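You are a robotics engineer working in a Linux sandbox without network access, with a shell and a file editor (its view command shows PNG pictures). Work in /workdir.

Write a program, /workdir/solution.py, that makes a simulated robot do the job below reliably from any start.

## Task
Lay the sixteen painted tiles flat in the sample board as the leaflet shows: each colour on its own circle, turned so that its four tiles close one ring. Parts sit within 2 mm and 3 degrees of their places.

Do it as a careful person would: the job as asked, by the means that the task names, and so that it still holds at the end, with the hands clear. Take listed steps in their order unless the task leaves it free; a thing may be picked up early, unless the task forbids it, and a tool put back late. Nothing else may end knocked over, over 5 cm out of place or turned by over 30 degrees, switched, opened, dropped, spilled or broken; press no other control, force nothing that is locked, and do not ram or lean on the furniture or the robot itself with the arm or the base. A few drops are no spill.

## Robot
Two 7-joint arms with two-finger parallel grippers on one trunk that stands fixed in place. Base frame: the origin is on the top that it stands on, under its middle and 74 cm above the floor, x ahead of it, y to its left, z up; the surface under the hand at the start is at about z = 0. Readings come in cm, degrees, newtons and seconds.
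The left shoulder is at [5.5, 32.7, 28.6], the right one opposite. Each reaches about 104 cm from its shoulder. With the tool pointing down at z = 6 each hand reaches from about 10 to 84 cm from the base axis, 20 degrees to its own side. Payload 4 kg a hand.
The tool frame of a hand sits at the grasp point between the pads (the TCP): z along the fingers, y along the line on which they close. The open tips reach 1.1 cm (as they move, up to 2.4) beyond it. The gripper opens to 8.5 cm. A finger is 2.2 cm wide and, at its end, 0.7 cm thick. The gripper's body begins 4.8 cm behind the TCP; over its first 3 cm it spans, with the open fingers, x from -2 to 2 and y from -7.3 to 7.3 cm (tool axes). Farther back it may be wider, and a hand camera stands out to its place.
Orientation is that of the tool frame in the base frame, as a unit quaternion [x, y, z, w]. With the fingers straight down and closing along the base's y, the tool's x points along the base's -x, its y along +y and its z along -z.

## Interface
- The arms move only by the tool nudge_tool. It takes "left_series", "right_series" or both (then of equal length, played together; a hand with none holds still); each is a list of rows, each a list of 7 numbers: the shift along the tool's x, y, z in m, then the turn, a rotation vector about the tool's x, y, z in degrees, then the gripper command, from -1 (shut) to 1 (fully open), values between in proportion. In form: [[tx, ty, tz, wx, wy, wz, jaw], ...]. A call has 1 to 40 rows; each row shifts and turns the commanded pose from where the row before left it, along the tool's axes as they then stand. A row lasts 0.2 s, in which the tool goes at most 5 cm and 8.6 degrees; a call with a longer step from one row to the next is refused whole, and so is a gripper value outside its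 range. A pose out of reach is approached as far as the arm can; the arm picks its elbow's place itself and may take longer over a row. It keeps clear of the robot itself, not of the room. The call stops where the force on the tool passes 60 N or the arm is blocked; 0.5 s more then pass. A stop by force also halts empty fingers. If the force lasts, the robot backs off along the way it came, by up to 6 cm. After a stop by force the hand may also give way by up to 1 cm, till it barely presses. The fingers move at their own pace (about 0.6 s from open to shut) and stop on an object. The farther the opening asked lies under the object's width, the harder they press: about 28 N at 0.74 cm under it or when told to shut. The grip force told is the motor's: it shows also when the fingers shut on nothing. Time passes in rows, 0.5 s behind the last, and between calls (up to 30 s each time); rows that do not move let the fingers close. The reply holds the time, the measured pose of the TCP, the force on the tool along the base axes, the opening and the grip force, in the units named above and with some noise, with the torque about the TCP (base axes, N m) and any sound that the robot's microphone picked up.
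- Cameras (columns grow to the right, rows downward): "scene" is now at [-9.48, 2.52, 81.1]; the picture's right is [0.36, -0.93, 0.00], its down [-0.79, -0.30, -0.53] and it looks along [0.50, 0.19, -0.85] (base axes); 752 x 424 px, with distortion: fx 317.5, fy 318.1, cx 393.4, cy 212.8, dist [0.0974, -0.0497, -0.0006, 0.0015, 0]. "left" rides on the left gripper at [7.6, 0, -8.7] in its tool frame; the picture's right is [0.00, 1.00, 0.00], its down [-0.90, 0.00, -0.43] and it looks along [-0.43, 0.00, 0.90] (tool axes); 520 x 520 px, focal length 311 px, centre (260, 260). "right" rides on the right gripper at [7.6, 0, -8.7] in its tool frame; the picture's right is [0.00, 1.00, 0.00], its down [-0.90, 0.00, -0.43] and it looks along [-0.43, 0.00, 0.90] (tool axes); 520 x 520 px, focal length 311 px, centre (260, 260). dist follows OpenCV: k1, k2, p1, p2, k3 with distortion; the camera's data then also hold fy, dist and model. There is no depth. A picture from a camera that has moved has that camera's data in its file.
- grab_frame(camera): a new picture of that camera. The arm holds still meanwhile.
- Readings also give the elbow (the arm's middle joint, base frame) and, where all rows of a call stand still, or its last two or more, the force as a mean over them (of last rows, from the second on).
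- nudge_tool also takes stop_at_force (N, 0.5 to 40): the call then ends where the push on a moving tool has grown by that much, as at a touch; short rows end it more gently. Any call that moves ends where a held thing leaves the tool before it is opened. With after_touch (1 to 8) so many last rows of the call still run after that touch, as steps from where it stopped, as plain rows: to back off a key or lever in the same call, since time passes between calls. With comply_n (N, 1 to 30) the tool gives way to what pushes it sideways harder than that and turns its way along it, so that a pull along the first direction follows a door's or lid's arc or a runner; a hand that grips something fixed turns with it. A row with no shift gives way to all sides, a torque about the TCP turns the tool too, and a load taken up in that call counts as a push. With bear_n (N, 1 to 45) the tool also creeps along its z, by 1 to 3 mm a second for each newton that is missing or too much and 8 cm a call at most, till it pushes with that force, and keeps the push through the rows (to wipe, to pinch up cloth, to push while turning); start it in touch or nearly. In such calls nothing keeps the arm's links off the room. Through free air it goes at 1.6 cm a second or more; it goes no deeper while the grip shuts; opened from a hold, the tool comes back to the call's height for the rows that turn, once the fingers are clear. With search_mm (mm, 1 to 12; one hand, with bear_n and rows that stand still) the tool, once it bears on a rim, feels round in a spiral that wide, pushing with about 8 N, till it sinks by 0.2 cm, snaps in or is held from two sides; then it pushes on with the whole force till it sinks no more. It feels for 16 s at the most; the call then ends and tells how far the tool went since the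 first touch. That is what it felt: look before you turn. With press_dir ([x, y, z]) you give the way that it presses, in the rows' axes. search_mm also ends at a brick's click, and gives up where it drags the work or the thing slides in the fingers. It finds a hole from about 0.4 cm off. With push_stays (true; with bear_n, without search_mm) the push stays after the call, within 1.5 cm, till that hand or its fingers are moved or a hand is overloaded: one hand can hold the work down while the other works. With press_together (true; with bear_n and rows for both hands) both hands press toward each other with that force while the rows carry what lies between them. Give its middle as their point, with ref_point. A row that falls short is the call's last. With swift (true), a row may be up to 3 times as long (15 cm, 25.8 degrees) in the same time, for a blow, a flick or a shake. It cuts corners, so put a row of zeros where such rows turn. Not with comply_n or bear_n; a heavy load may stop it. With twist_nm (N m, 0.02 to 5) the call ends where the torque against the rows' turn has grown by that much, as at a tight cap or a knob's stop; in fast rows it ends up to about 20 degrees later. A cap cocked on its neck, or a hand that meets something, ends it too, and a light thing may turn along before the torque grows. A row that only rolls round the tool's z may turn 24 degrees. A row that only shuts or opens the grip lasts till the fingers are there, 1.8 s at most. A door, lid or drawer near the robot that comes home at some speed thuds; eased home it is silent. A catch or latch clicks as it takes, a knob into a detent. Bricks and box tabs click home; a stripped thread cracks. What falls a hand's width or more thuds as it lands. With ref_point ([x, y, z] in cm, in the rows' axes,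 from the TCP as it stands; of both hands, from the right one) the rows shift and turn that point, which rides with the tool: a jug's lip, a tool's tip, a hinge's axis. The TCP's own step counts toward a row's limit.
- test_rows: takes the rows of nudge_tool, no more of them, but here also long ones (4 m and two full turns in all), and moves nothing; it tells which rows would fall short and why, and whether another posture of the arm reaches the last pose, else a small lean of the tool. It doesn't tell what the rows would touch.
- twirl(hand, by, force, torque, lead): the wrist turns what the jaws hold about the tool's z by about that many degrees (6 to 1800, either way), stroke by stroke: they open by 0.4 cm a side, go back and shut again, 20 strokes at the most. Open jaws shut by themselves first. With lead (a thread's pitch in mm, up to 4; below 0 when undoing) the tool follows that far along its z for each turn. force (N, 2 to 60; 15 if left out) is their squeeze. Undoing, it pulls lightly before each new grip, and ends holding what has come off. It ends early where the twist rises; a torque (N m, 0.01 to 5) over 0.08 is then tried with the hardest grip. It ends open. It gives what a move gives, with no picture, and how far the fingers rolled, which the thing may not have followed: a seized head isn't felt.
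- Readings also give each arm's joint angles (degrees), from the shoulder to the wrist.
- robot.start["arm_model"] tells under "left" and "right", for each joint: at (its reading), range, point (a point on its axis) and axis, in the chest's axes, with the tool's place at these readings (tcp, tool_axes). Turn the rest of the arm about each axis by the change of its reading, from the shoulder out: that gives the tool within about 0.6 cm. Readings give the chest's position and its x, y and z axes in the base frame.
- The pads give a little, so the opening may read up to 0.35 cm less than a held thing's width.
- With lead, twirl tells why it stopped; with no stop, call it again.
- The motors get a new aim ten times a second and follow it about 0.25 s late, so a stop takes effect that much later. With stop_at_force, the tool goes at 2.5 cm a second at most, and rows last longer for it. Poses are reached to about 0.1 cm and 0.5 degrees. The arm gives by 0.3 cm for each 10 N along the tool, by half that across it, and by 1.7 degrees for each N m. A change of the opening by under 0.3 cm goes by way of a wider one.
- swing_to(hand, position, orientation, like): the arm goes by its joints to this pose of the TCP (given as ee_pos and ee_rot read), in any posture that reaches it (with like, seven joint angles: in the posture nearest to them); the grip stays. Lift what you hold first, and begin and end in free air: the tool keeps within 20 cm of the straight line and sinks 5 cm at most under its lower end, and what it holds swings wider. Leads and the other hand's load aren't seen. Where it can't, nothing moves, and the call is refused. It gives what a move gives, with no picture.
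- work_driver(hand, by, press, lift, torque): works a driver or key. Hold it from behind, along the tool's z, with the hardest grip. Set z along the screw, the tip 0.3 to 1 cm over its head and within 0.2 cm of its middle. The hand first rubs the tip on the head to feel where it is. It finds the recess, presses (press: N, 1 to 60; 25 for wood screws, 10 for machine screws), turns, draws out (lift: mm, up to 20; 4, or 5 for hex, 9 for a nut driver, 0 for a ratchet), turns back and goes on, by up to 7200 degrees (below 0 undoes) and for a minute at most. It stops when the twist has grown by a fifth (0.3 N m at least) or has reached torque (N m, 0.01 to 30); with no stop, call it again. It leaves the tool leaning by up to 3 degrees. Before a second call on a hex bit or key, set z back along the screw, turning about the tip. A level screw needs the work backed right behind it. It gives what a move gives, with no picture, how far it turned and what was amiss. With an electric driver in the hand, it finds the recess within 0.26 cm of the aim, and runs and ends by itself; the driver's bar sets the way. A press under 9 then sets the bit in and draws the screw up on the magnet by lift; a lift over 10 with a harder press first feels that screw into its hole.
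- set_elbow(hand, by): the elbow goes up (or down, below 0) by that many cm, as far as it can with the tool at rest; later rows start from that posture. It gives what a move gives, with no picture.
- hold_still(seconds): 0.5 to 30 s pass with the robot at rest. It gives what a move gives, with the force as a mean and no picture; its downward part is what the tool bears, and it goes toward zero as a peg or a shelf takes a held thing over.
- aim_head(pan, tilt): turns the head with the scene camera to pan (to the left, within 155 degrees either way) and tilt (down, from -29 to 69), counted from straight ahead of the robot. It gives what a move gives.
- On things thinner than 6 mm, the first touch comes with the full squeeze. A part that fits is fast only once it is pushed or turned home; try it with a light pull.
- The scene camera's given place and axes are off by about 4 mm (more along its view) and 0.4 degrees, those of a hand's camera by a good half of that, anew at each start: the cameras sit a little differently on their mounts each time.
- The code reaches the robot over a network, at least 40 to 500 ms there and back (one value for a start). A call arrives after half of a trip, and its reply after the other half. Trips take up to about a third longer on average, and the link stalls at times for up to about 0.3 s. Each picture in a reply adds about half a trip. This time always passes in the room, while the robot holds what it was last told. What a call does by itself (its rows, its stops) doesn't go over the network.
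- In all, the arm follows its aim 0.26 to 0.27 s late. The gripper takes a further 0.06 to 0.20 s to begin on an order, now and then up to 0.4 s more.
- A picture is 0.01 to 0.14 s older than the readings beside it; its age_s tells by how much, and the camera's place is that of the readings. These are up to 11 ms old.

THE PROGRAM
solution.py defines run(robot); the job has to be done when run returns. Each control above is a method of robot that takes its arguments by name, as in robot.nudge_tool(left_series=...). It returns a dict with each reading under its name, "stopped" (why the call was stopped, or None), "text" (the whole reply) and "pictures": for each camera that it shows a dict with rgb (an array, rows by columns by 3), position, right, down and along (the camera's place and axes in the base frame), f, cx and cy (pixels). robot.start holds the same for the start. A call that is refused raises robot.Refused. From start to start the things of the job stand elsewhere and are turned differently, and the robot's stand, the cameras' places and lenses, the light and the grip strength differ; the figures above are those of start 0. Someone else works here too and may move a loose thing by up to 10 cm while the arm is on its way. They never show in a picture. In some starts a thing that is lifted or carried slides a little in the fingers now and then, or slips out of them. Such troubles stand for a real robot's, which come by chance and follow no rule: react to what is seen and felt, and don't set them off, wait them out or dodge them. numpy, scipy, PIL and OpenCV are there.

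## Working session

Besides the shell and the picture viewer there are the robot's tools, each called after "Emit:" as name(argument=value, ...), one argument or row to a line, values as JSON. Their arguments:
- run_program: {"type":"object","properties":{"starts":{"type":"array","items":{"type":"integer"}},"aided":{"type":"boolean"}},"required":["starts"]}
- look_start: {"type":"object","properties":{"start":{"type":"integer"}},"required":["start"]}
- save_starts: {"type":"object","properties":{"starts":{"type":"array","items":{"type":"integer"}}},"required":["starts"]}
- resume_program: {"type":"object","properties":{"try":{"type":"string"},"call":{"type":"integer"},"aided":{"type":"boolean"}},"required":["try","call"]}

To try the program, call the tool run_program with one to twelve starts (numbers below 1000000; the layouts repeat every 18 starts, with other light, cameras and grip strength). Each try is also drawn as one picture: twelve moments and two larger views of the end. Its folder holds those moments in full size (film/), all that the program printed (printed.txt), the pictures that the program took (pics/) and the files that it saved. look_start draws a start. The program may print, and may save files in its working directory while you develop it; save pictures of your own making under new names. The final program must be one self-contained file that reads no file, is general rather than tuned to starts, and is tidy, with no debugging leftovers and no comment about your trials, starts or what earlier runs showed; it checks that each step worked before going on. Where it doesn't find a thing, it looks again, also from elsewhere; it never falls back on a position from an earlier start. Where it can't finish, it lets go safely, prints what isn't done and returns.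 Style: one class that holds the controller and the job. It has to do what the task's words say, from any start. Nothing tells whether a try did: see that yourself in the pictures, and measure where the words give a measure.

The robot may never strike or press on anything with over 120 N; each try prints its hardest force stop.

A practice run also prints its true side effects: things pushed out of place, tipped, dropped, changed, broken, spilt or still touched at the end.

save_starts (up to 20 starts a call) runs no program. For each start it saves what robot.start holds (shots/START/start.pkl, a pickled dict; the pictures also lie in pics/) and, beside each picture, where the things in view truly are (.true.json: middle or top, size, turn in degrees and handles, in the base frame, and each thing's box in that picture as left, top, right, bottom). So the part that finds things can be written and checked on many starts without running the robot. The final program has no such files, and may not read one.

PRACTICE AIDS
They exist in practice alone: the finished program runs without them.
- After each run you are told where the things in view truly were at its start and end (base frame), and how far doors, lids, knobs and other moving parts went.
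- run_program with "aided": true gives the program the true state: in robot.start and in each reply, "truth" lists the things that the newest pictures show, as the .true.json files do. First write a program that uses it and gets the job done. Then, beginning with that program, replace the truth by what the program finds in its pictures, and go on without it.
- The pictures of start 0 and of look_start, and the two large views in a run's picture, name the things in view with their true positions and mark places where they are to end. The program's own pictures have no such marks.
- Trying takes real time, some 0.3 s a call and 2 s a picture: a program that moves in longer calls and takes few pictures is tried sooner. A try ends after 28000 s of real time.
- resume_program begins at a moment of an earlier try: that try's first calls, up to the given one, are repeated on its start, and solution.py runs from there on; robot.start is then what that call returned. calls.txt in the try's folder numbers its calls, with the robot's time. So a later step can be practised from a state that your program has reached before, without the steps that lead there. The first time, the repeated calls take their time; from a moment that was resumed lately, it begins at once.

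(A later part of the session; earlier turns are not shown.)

View /tmp/a.png

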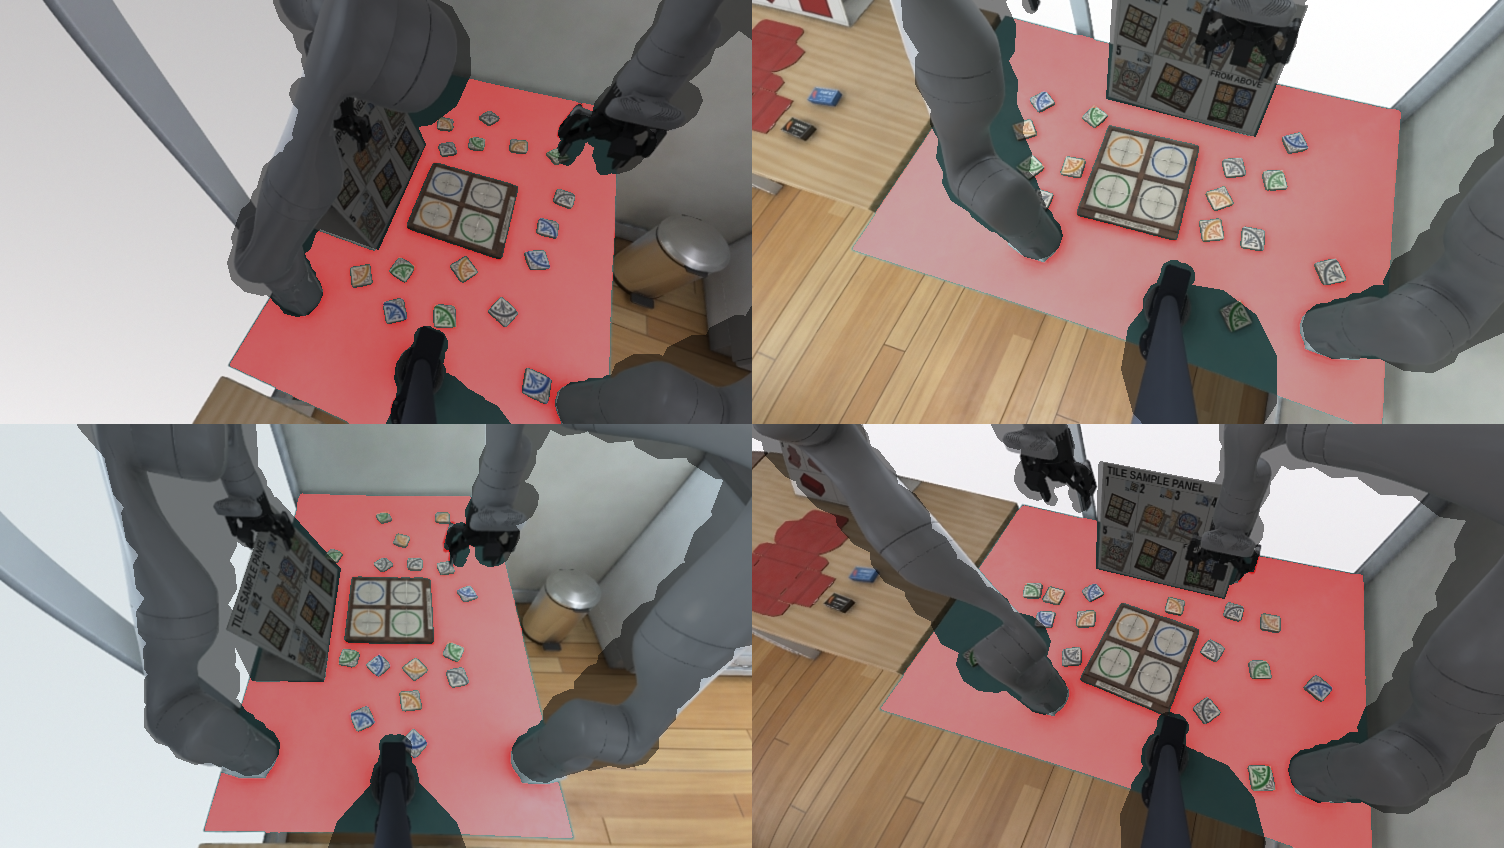

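```bash
cd /workdir; ls -la . dev; cat dev/build.py; cat dev/p1_head.py
```

```text
.:
total 32
drwxr-xr-x  7 agent agent 4096 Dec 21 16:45 .
drwxr-xr-x 22 root  root  4096 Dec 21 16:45 ..
drwxr-xr-x  2 agent agent 4096 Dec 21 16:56 dev
drwxr-xr-x  2 agent agent 4096 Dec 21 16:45 pics
drwxr-xr-x  7 agent agent 4096 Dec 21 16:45 runs
drwxr-xr-x 20 agent agent 4096 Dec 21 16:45 shots
-rw-r--r--  1 agent agent 3590 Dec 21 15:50 solution.py
drwxr-xr-x  3 agent agent 4096 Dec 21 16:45 start0

dev:
total 204
drwxr-xr-x 2 agent agent  4096 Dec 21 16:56 .
drwxr-xr-x 7 agent agent  4096 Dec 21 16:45 ..
-rw-r--r-- 1 agent agent  2112 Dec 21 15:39 base.py
-rw-r--r-- 1 agent agent   324 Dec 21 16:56 build.py
-rw-r--r-- 1 agent agent  2360 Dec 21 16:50 fitstrokes.py
-rw-r--r-- 1 agent agent   949 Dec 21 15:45 geo.py
-rw-r--r-- 1 agent agent 62628 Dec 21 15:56 ink.npy
-rw-r--r-- 1 agent agent 45329 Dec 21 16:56 main.py
-rw-r--r-- 1 agent agent  1843 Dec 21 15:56 mktemplate.py
-rw-r--r-- 1 agent agent  6390 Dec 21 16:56 p1_head.py
-rw-r--r-- 1 agent agent 12365 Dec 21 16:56 p2_kin.py
-rw-r--r-- 1 agent agent  4244 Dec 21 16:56 p3_move.py
-rw-r--r-- 1 agent agent 22330 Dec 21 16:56 p4_see.py
-rw-r--r-- 1 agent agent  1494 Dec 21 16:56 t_scene.py
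-rw-r--r-- 1 agent agent   240 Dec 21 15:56 x0.npy
import sys,glob,os
parts=sorted(glob.glob('/workdir/dev/p[0-9]_*.py'))
src=''.join(open(p).read() for p in parts)
open('/workdir/dev/main.py','w').write(src)
if len(sys.argv)>1:
    extra=''.join('\n\n'+open('/workdir/dev/'+a).read() for a in sys.argv[1:] if a!='pure')
    open('/workdir/solution.py','w').write(src+extra)
"""Lay the sixteen painted tiles in the sample board, colour by colour as the leaflet shows.

Lengths are in cm and angles in degrees.  A pose is a 4 x 4 matrix, in the base frame unless
said otherwise.  A tile's pose sits in the middle of its painted face, with the centre of its
quarter ring at the corner towards -x, -y.  The board's pose sits on the table, under the
middle of its four panes, with the label towards -y.
"""
from itertools import product
from types import SimpleNamespace as Record

import cv2
import numpy as np
from numpy.linalg import inv, norm
from scipy.interpolate import make_interp_spline
from scipy.optimize import least_squares, linear_sum_assignment
from scipy.sparse.csgraph import dijkstra
from scipy.spatial import cKDTree
from scipy.spatial.distance import cdist
from scipy.spatial.transform import Rotation

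# The colours in the leaflet's order, each with the share of red, green and blue that it absorbs.
INKS = {"orange": (0.03, 0.36, 0.85), "blue": (0.82, 0.60, 0.18),
        "green": (0.80, 0.38, 0.74), "grey": (0.60, 0.57, 0.51)}

TILE_WIDTH, TILE_HEIGHT = 5.0, 0.9
# One half of a tile's ornament, from the ring's corner: (darkness, half width, course).
STROKES = [
    (0.99, 0.13, [(0.74, 0.91), (1.30, 1.74), (1.49, 2.42), (1.33, 3.25), (0.82, 3.58), (0.52, 3.16)]),
    (0.77, 0.09, [(4.41, 4.73), (3.72, 4.53), (3.20, 4.46), (3.07, 4.19), (3.43, 3.99)]),
    (0.77, 0.09, [(1.36, 1.35), (1.90, 2.19), (2.02, 2.59), (1.97, 2.92)]),
    (0.73, 0.09, [(0.48, 1.39), (0.72, 1.89), (0.66, 2.31)]),
    (0.74, 0.10, [(2.39, 4.72), (2.70, 4.80), (3.30, 4.83)]),
    (1.00, 0.10, [(1.72, 1.72), (2.46, 2.46)]), (0.74, 0.11, [(3.76, 3.76), (4.33, 4.33)]),
    (0.30, 0.42, [(1.16, 1.16), (2.10, 2.10)]), (0.25, 0.14, [(0.17, 0.17), (0.91, 0.91)]),
    (1.00, 0.29, [(0.67, 3.20)]), (1.00, 0.20, [(1.90, 3.20)]), (1.00, 0.26, [(2.65, 2.65)]),
    (1.00, 0.13, [(0.55, 2.20)]), (0.95, 0.08, [(1.89, 4.84)]), (0.34, 0.46, [(4.93, 4.93)])]

BOARD_HALF, LABEL_WIDTH = 12.6, 1.6
FLOOR_Z, FRAME_Z = 1.8, 2.2
PANES = np.array([(-6.0, 6.0), (6.0, 6.0), (-6.0, -6.0), (6.0, -6.0)])
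PANE_HALF, CELL_OFFSET, CIRCLE_RADII = 5.21, 2.65, (4.12, 4.6)

# The leaflet's stand: its length, and its profile as (depth behind the front edge, height).
LEAFLET_LENGTH, LEAFLET_PROFILE = 42.0, [(0.0, 0.0), (13.3, 26.7), (14.6, 26.7), (19.5, 0.0)]

# The robot as balls.  Upright arm: (link, height, offset along the bending axes, radius).
ARM_BALLS = [(0, 4, 0, 4.9), (0, 11, 0, 4.9), (1, 17, 0, 4.9), (1, 23, 0, 5.2),
             (1, 28.6, 2.4, 5.2), (1, 28.6, -2.4, 5.2), (2, 36, 0, 5.6), (2, 42, 0, 5.0),
             (2, 48, 0, 4.9), (3, 54, 0, 4.9), (3, 60, 0, 5.0), (3, 65, 0, 5.4),
             (3, 70.7, 2.2, 5.1), (3, 70.7, -2.2, 5.1), (4, 77, 0, 5.2), (4, 83, 0, 4.6),
             (4, 89, 0, 4.1), (5, 95, 0, 4.2), (5, 102.1, 1.5, 4.2), (5, 102.1, -1.5, 4.2),
             (6, 107, 0, 4.2), (6, 112, 0, 4.0), (6, 117, 0, 4.0)]
# Hand, in the tool frame, and the head's mast, in the base frame: (x, y, z, radius).
HAND_BALLS = [(5, 2.2, -17, 3.0), (5, -2.2, -17, 3.0), (4.8, 0, -12.3, 2.2), (7.8, 0, -9.8, 2.9),
              (-4, 0, -12.5, 2.0), (0, 0, -11.5, 4.2), (0, 0, -7.8, 3.6),
              (0, 4.7, -5.8, 2.5), (0, -4.7, -5.8, 2.5)]
FINGER_BALLS = [(0, 4.0, -2.2, 1.9), (0, -4.0, -2.2, 1.9), (0, 3.4, 0.7, 1.3), (0, -3.4, 0.7, 1.3)]
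MAST_BALLS = ([(0, 0, 2, 5.0), (0, 0, 5, 4.8), (-10, 0, 78, 11.0)]
              + [(x, y, 10.3, 2.4) for x in np.arange(-10, 5.8, 2.6) for y in (-0.9, 0.9)]
              + [(1.2 - 0.17 * z, 0, z, 2.4) for z in np.arange(13, 70, 3.0)])
# How far the finger tips reach beyond the TCP, by opening.
TIP_REACH = ([2.1, 4.3, 5.0, 5.8, 6.8, 8.5], [2.39, 2.24, 2.12, 1.95, 1.70, 1.12])
DOWN = np.diag([-1.0, 1.0, -1.0, 1.0])

MARGIN = 1.0       # room kept round the arm
CARRY_Z = 5.2      # height of a carried tile's face
READY, LOOSE, SHUT = 6.4, 5.7, 0.0   # openings: to take a tile, to let it go, to hold it


def frame(x=0.0, y=0.0, z=0.0, yaw=0.0, pitch=0.0):
    cz, sz, cy, sy = (f(np.radians(angle)) for angle in (yaw, pitch) for f in (np.cos, np.sin))
    return np.array([[cz * cy, -sz, cz * sy, x], [sz * cy, cz, sz * sy, y], [-sy, 0, cy, z], [0, 0, 0, 1]])


def motion(step):
    """The pose made of a shift and a rotation vector."""
    pose = frame(*step[:3])
    pose[:3, :3] = Rotation.from_rotvec(step[3:], degrees=True).as_matrix()
    return pose


def step_between(start, end):
    """The shift and rotation vector, in the axes of start, that lead to end."""
    change = inv(start) @ end
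    return np.r_[change[:3, 3], Rotation.from_matrix(change[:3, :3]).as_rotvec(degrees=True)]


def gap(start, end):
    """The distance and the angle between two poses."""
    step = step_between(start, end)
    return norm(step[:3]), norm(step[3:])


def raised(pose, height):
    return frame(z=height) @ pose


def apply(pose, points):
    return np.asarray(points) @ pose[:3, :3].T + pose[:3, 3]


def yaw_of(pose):
    return np.degrees(np.arctan2(pose[1, 0] - pose[0, 1], pose[0, 0] + pose[1, 1]))


def tilt_of(pose):
    return np.degrees(np.arccos(min(1.0, abs(pose[2, 2]))))


def wrapped(angle):
    return (angle + 180) % 360 - 180


def lattice(xs, ys, zs):
    """All points with these coordinates; the axes of the result run along x, y and z."""
    return np.stack(np.meshgrid(xs, ys, zs, indexing="ij"), -1).squeeze().astype(float)


def blurred(image, sigma):
    return cv2.GaussianBlur(np.asarray(image, np.float32), (0, 0), sigma)


class TileLayer:
    """The controller of the two arms, and the job."""

    def __init__(self, robot):
        self.robot, self.now = robot, robot.start
        self.random = np.random.default_rng(0)
        self.arms = [self.model_arm(name) for name in ("right", "left")]
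        self.arm = self.arms[0]     # the arm at work; the other one is parked
        self.ornament = self.paint_ornament()
        self.outlines = self.outline_board()
        self.table_tint = self.table = self.walls = self.leaflet = self.board = None
        self.cells = []             # the sixteen places in the board
        self.tiles = []             # the tiles that lie loose
        self.held = None            # the tile in the fingers, with its pose in the tool frame
        self.spots = self.doubt = None   # points on the table, and how likely a tile hides at each
```

```bash
cd /workdir; cat dev/p2_kin.py dev/p3_move.py
```

```text
    # ------------------------------------------------------------------ the arms' geometry

    def model_arm(self, name):
        """An arm's joints and balls, as they stand when it is upright."""
        model = self.now["arm_model"][name]
        axes = np.array(model["axis"]) / norm(model["axis"], axis=1)[:, None]
        points = np.array(model["point"]) + self.now["chest position"]
        tool = frame(*np.add(model["tcp"], self.now["chest position"]))
        tool[:3, :3] = Rotation.from_matrix(np.transpose(model["tool_axes"])).as_matrix()
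        arm = Record(name=name, limits=np.array(model["range"]), screws=self.screws(axes, points))
        back = self.links(arm, -np.array([model["at"]]))[0]
        arm.axes = np.array([link[:3, :3] @ axis for link, axis in zip(back, axes)])
        arm.points = np.array([apply(link, point) for link, point in zip(back, points)])
        arm.screws, arm.tool = self.screws(arm.axes, arm.points), back[7] @ tool
        arm.shoulder = np.r_[arm.points[0, :2], arm.points[1, 2]]
        arm.lengths = np.diff([*arm.points[1::2, 2], arm.tool[2, 3]])
        arm.signs = np.sign(arm.axes.sum(1))

        balls = np.array([(link, arm.shoulder[0], arm.shoulder[1] + side, height, radius)
                          for link, height, side, radius in ARM_BALLS]
                         + [(7, *apply(arm.tool, ball[:3]), ball[3]) for ball in HAND_BALLS + FINGER_BALLS])
        arm.ball_link, arm.ball_centre, arm.ball_radius = balls[:, 0].astype(int), balls[:, 1:4], balls[:, 4]
        arm.ball_pairs = np.nonzero(balls[:, None, 3] - balls[None, :, 3] > 40)

        arm.aim, arm.opening = self.tool_pose(arm), self.now[name + "_grip_width"]
        arm.mount = inv(arm.aim) @ self.camera_pose(self.now["pictures"][name])
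        arm.mount_error, arm.calibrated, arm.parked = np.zeros(6), False, False
        return arm

    @staticmethod
    def screws(axes, points):
        screws = np.zeros((7, 4, 4))
        screws[:, :3, :3] = np.cross(np.eye(3), axes[:, None])
        screws[:, :3, 3] = np.cross(points, axes)
        return screws

    @staticmethod
    def links(arm, postures):
        """For each posture, how the foot and the seven links have moved from upright."""
        angles = np.radians(postures)[:, :, None, None]
        turns = np.eye(4) + np.sin(angles) * arm.screws + (1 - np.cos(angles)) * (arm.screws @ arm.screws)
        links = np.tile(np.eye(4), (len(postures), 8, 1, 1))
        for joint in range(7):
            links[:, joint + 1] = links[:, joint] @ turns[:, joint]
        return links

    def tools(self, arm, postures):
        return self.links(arm, postures)[:, 7] @ arm.tool

    def balls(self, arm, postures):
        links = self.links(arm, postures)[:, arm.ball_link, :3]
        return np.einsum("nbij,bj->nbi", links[..., :3], arm.ball_centre) + links[..., 3]

    def converge(self, arm, postures, goals, rounds):
        """Bring the tool to the goals by the least joint motion; tell which postures got there."""
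        for _ in range(rounds):
            links = self.links(arm, postures)
            tools = links[:, 7] @ arm.tool
            axes = np.einsum("njab,jb->nja", links[:, :7, :3, :3], arm.axes)
            points = np.einsum("njab,jb->nja", links[:, :7, :3, :3], arm.points) + links[:, :7, :3, 3]
            jacobian = np.concatenate([np.cross(axes, tools[:, None, :3, 3] - points), 30 * axes], 2)
            turn = 15 * np.cross(tools[:, :3, :3], goals[..., :3, :3], axis=-2).sum(2)
            error = np.concatenate([goals[..., :3, 3] - tools[:, :3, 3], turn], 1)
            pull = np.linalg.solve(jacobian.transpose(0, 2, 1) @ jacobian + 0.02 * np.eye(6), error[..., None])
            postures = postures + np.clip(np.degrees(jacobian @ pull)[..., 0], -15, 15)
        return postures, norm(error, axis=1) < 0.15

    def postures(self, arm, goals):
        """The postures that reach these tool poses, each with the index of its pose."""
        goals = np.reshape(goals, (-1, 4, 4))
        upper, fore, hand = arm.lengths
        spans = goals[:, :3, 3] - hand * goals[:, :3, 2] - arm.shoulder
        near = [i for i, span in enumerate(spans) if 24 < norm(span) < upper + fore - 0.15]
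        if not near:
            return np.zeros((0, 7)), np.zeros(0, int)
        index, swivel = np.array(list(product(near, range(-75, 76, 15)))).T
        span, swivel = spans[index], np.radians(swivel)[:, None]
        length = norm(span, axis=1, keepdims=True)
        side = np.cross([0, 0, 1], span)
        side /= norm(side, axis=1, keepdims=True) + 1e-9
        along = (upper ** 2 - fore ** 2 + length ** 2) / (2 * length)
        elbow = along * span / length + np.sqrt(upper ** 2 - along ** 2) * (
            np.cos(swivel) * np.cross(span / length, side) + np.sin(swivel) * side)

        angles, turned = [], Rotation.identity(len(index))
        wanted = Rotation.from_matrix(goals[index, :3, :3] @ arm.tool[:3, :3].T)
        for direction in (elbow, span - elbow, goals[index, :3, 2]):
            x, y, z = turned.inv().apply(direction).T
            angles += [np.arctan2(y, x), np.arctan2(np.hypot(x, y), z)]
            turned = turned * Rotation.from_euler("ZY", np.transpose(angles[-2:]))
        angles = np.degrees([*angles, (turned.inv() * wanted).as_rotvec()[:, 2]]).T
        for bend in (1, 5):     # the shoulder and the wrist may each bend the other way round
            twin = angles.copy()
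            twin[:, bend] *= -1
            twin[:, [bend - 1, bend + 1]] += 180
            angles, index = np.r_[angles, twin], np.r_[index, index]
        postures = wrapped(angles) * arm.signs
        good = self.joint_room(arm, postures) > 0
        postures, reached = self.converge(arm, postures[good], goals[index[good]], 4)
        reached &= self.joint_room(arm, postures) > 3
        return postures[reached], index[good][reached]

    @staticmethod
    def joint_room(arm, postures):
        return np.minimum(postures - arm.limits[:, 0], arm.limits[:, 1] - postures).min(-1)

    def follow(self, arm, postures, path):
        """The postures that the arm goes through along a path, from each of these starts."""
        course, able = [postures], np.ones(len(postures), bool)
        for pose in path:
            postures, reached = self.converge(arm, postures, pose, 3)
            able &= reached & (self.joint_room(arm, postures) > 3) & (abs(postures - course[-1]).max(1) < 14)
            course.append(postures)
            if not able.any():
                break
        return np.stack(course, 1), able

    # ------------------------------------------------------------------ room to move

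    def robot_balls(self, without=None):
        """The mast and the arms as they stand: centres and radii."""
        mast, arms = np.array(MAST_BALLS), [arm for arm in self.arms if arm is not without]
        return (np.vstack([mast[:, :3]] + [self.balls(arm, self.posture(arm)[None])[0] for arm in arms]),
                np.concatenate([mast[:, 3]] + [arm.ball_radius for arm in arms]))

    def leaflet_distance(self, points):
        if self.leaflet is None:
            return np.full(points.shape[:-1], np.inf)
        local = apply(inv(self.leaflet), points)
        profile = np.array(LEAFLET_PROFILE)
        sides, offsets = np.diff(profile, axis=0), local[..., None, 1:] - profile[:-1]
        outside = ((offsets @ [[0, -1], [1, 0]] * sides).sum(-1) / norm(sides, axis=1)).max(-1)
        return np.hypot(outside.clip(0), (abs(local[..., 0]) - LEAFLET_LENGTH / 2).clip(0))

    def free_distance(self, arm, points):
        """How far these points are from the leaflet, the walls and the rest of the robot."""
        if arm.parked or self.arm is not arm:
            centres, radii = self.parked_balls(arm)
        else:
            centres, radii = self.robot_balls(without=arm)
        robot = (cdist(points.reshape(-1, 3), centres) - radii).min(1).reshape(points.shape[:-1])
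        flat = apply(inv(self.table.pose), points)[..., :2]
        walls = np.minimum(flat - self.walls[0], self.walls[1] - flat).min(-1)
        return np.minimum(np.minimum(robot, walls), self.leaflet_distance(points))

    def board_distance(self, points):
        """How far these points lie beside the board."""
        local = apply(inv(self.board @ frame(y=-LABEL_WIDTH / 2)), points)[..., :2]
        return (abs(local) - [BOARD_HALF, BOARD_HALF + LABEL_WIDTH / 2]).max(-1)

    def clearance(self, arm, postures, working=False):
        """The room round the arm in each posture.  Working fingers may come down to the table."""
        balls = self.balls(arm, postures)
        first, second = arm.ball_pairs
        own = norm(balls[:, first] - balls[:, second], axis=2) - arm.ball_radius[first] - arm.ball_radius[second]
        moving = arm.ball_link > 1
        balls, radii = balls[:, moving], arm.ball_radius[moving]
        height = balls[..., 2] - FLOOR_Z - TILE_HEIGHT
        if working:
            height += FLOOR_Z * (self.board_distance(balls) > radii)
            height[:, -len(FINGER_BALLS):] = np.inf
        return np.minimum(own.min(1), (np.minimum(height, self.free_distance(arm, balls)) - radii).min(1))

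    def finger_room(self, tool, opening, others):
        """The height of the fingers above the table, the board and these tiles, at any grip."""
        points = apply(tool, np.vstack([
            lattice([-1.15, -0.6, 0, 0.6, 1.15], np.outer([-1, 1], width / 2 + np.array([0.05, 0.4, 0.8])).ravel(),
                    np.interp(width, *TIP_REACH) - np.array([0, 0.6, 1.2, 2.0])).reshape(-1, 3)
            for width in (TILE_WIDTH, opening)]))
        ground = FRAME_Z * (self.board_distance(points) < 0.15)
        for pose in others:
            local = apply(inv(pose), points)
            over = abs(local[:, :2]).max(1) < TILE_WIDTH / 2 + 0.15
            ground = np.maximum(ground, over * (points[:, 2] - local[:, 2]))
        return (points[:, 2] - ground).min()

    def swing_is_clear(self, arm, start, end):
        course = np.linspace(start, end, 3 + int(abs(end - start).max() / 2))
        room = self.clearance(arm, course)
        return room.min() >= min(MARGIN, room[0] - 0.2, room[-1] - 0.2)

    def route(self, arm, goal):
        """Postures that lead from the present one to the goal by clear swings, or None."""
        ends = np.array([self.posture(arm), goal])
        if self.swing_is_clear(arm, *ends):
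            return [goal]
        stops, lifted, tools = [self.park_posture(arm)[None]], ends, self.tools(arm, ends)
        for height in range(4, 37, 4):
            lifted = self.converge(arm, lifted, frame(z=height) @ tools, 3)[0]
            if height % 12 == 4:
                stops.append(lifted)
        for spread in (10, 25, 50):
            share = self.random.random((50, 1))
            stops.append(share * lifted[0] + (1 - share) * lifted[1] + self.random.normal(0, spread, (50, 7)))
        stops = np.vstack(stops)
        stops = stops[(self.joint_room(arm, stops) > 5) & (self.clearance(arm, stops) > MARGIN + 0.5)]
        stops = np.r_[ends, stops]
        cost, clear = cdist(stops, stops) + 20, set()
        for _ in range(400):
            before = dijkstra(cost, indices=0, return_predecessors=True)[1]
            if before[1] < 0:
                break
            path = [1]
            while path[0] != 0:
                path.insert(0, before[path[0]])
            for leg in zip(path, path[1:]):
                if leg not in clear and not self.swing_is_clear(arm, *stops[list(leg)]):
                    cost[leg] = cost[leg[::-1]] = 0
                    break
                clear.add(leg)
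            else:
                return stops[path[1:]]
        return None

    def park_posture(self, arm):
        """Upright, with the hand high up: out of the other arm's way and the head's view."""
        side = np.sign(arm.shoulder[1])
        return np.array([35 * side, -8, -43 * side, 55, 0, 90, 0]) * arm.signs

    def parked_balls(self, arm):
        """The rest of the robot as it will stand when this arm works."""
        mast, other = np.array(MAST_BALLS), self.other(arm)
        return (np.r_[mast[:, :3], self.balls(other, self.park_posture(other)[None])[0]],
                np.r_[mast[:, 3], other.ball_radius])

    def other(self, arm):
        return self.arms[arm is self.arms[0]]

    # ------------------------------------------------------------------ moving

    def posture(self, arm):
        return np.array(self.now[arm.name + "_joint angles"])

    def tool_pose(self, arm):
        pose = frame(*self.now[arm.name + "_ee_pos"])
        pose[:3, :3] = Rotation.from_quat(self.now[arm.name + "_ee_rot"]).as_matrix()
        return pose

    def command(self, name, aim, **arguments):
        """Move the working arm; return why it was stopped, if it was."""
        self.now = getattr(self.robot, name)(**arguments)
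        reached = self.tool_pose(self.arm)
        distance, angle = gap(aim, reached)
        self.arm.aim = reached if self.now["stopped"] or distance > 0.6 or angle > 2 else aim
        self.arm.parked = False
        return self.now["stopped"] or ("it fell short" if distance > 1.5 or angle > 5 else None)

    @staticmethod
    def path(start, end, stride=3.0):
        """Poses along the straight way to end, one for each row."""
        step, shift = step_between(start, end), end[:3, 3] - start[:3, 3]
        count = int(max(norm(shift) / stride, norm(step[3:]) / 7)) + 1
        return [frame(*shift * share) @ start @ motion(np.r_[0, 0, 0, step[3:] * share])
                for share in np.arange(1, count + 1) / count]

    def rows(self, start, path):
        jaw = self.arm.opening / 4.25 - 1
        return [[*(step_between(a, b) / [100, 100, 100, 1, 1, 1]).tolist(), min(jaw, 1.0)]
                for a, b in zip([start, *path], path)]

    def glide(self, path, **options):
        """Lead the tool through these poses; return why it was stopped, if it was."""
        for first in range(0, len(path), 40):
            part = path[first:first + 40]
            stop = self.command("nudge_tool", part[-1], **options,
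                                **{self.arm.name + "_series": self.rows(self.arm.aim, part)})
            if stop:
                return stop
        return None

    def lift(self, height):
        return self.glide(self.path(self.arm.aim, raised(self.arm.aim, height), 1.5))

    def set_opening(self, opening):
        if opening != self.arm.opening:
            self.arm.opening = opening
            self.glide([self.arm.aim] * 3)

    def swing(self, tool, posture=None):
        """Go by the joints to a pose of the tool; a swing ends more exactly than rows do."""
        if posture is None:
            posture = self.converge(self.arm, self.posture(self.arm)[None], tool, 4)[0][0]
        try:
            stop = self.command("swing_to", tool, hand=self.arm.name, position=tool[:3, 3].tolist(),
                                orientation=Rotation.from_matrix(tool[:3, :3]).as_quat().tolist(),
                                like=posture.tolist())
        except self.robot.Refused as refusal:
            stop = str(refusal)
        if stop:
            raise RuntimeError(f"the {self.arm.name} arm did not get there: {stop}")

    def travel(self, goal):
        """Bring the working arm through free air to a posture."""
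        for _ in range(3):
            route = self.route(self.arm, goal)
            if route is None:
                continue
            for stop in route:
                self.swing_straight(stop)
                if abs(self.posture(self.arm) - stop).max() > 6:
                    break
            else:
                return
        raise RuntimeError(f"the {self.arm.name} arm found no free way")

    def swing_straight(self, goal):
        """Swing to a posture, in halves where the tool would stray too far for one swing."""
        course = np.linspace(self.posture(self.arm), goal, 21)
        tools = self.tools(self.arm, course)
        places = tools[:, :3, 3]
        stray = norm(places - np.linspace(places[0], places[-1], 21), axis=1).max()
        if stray > 15 or places[:, 2].min() < places[[0, -1], 2].min() - 3:
            self.swing_straight(course[10])
            self.swing_straight(goal)
        else:
            self.swing(tools[-1], goal)

    def park(self):
        if not self.arm.parked:
            self.travel(self.park_posture(self.arm))
            self.arm.parked = True

    def work_with(self, arm):
        if arm is not self.arm:
            self.park()
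            self.arm = arm
```

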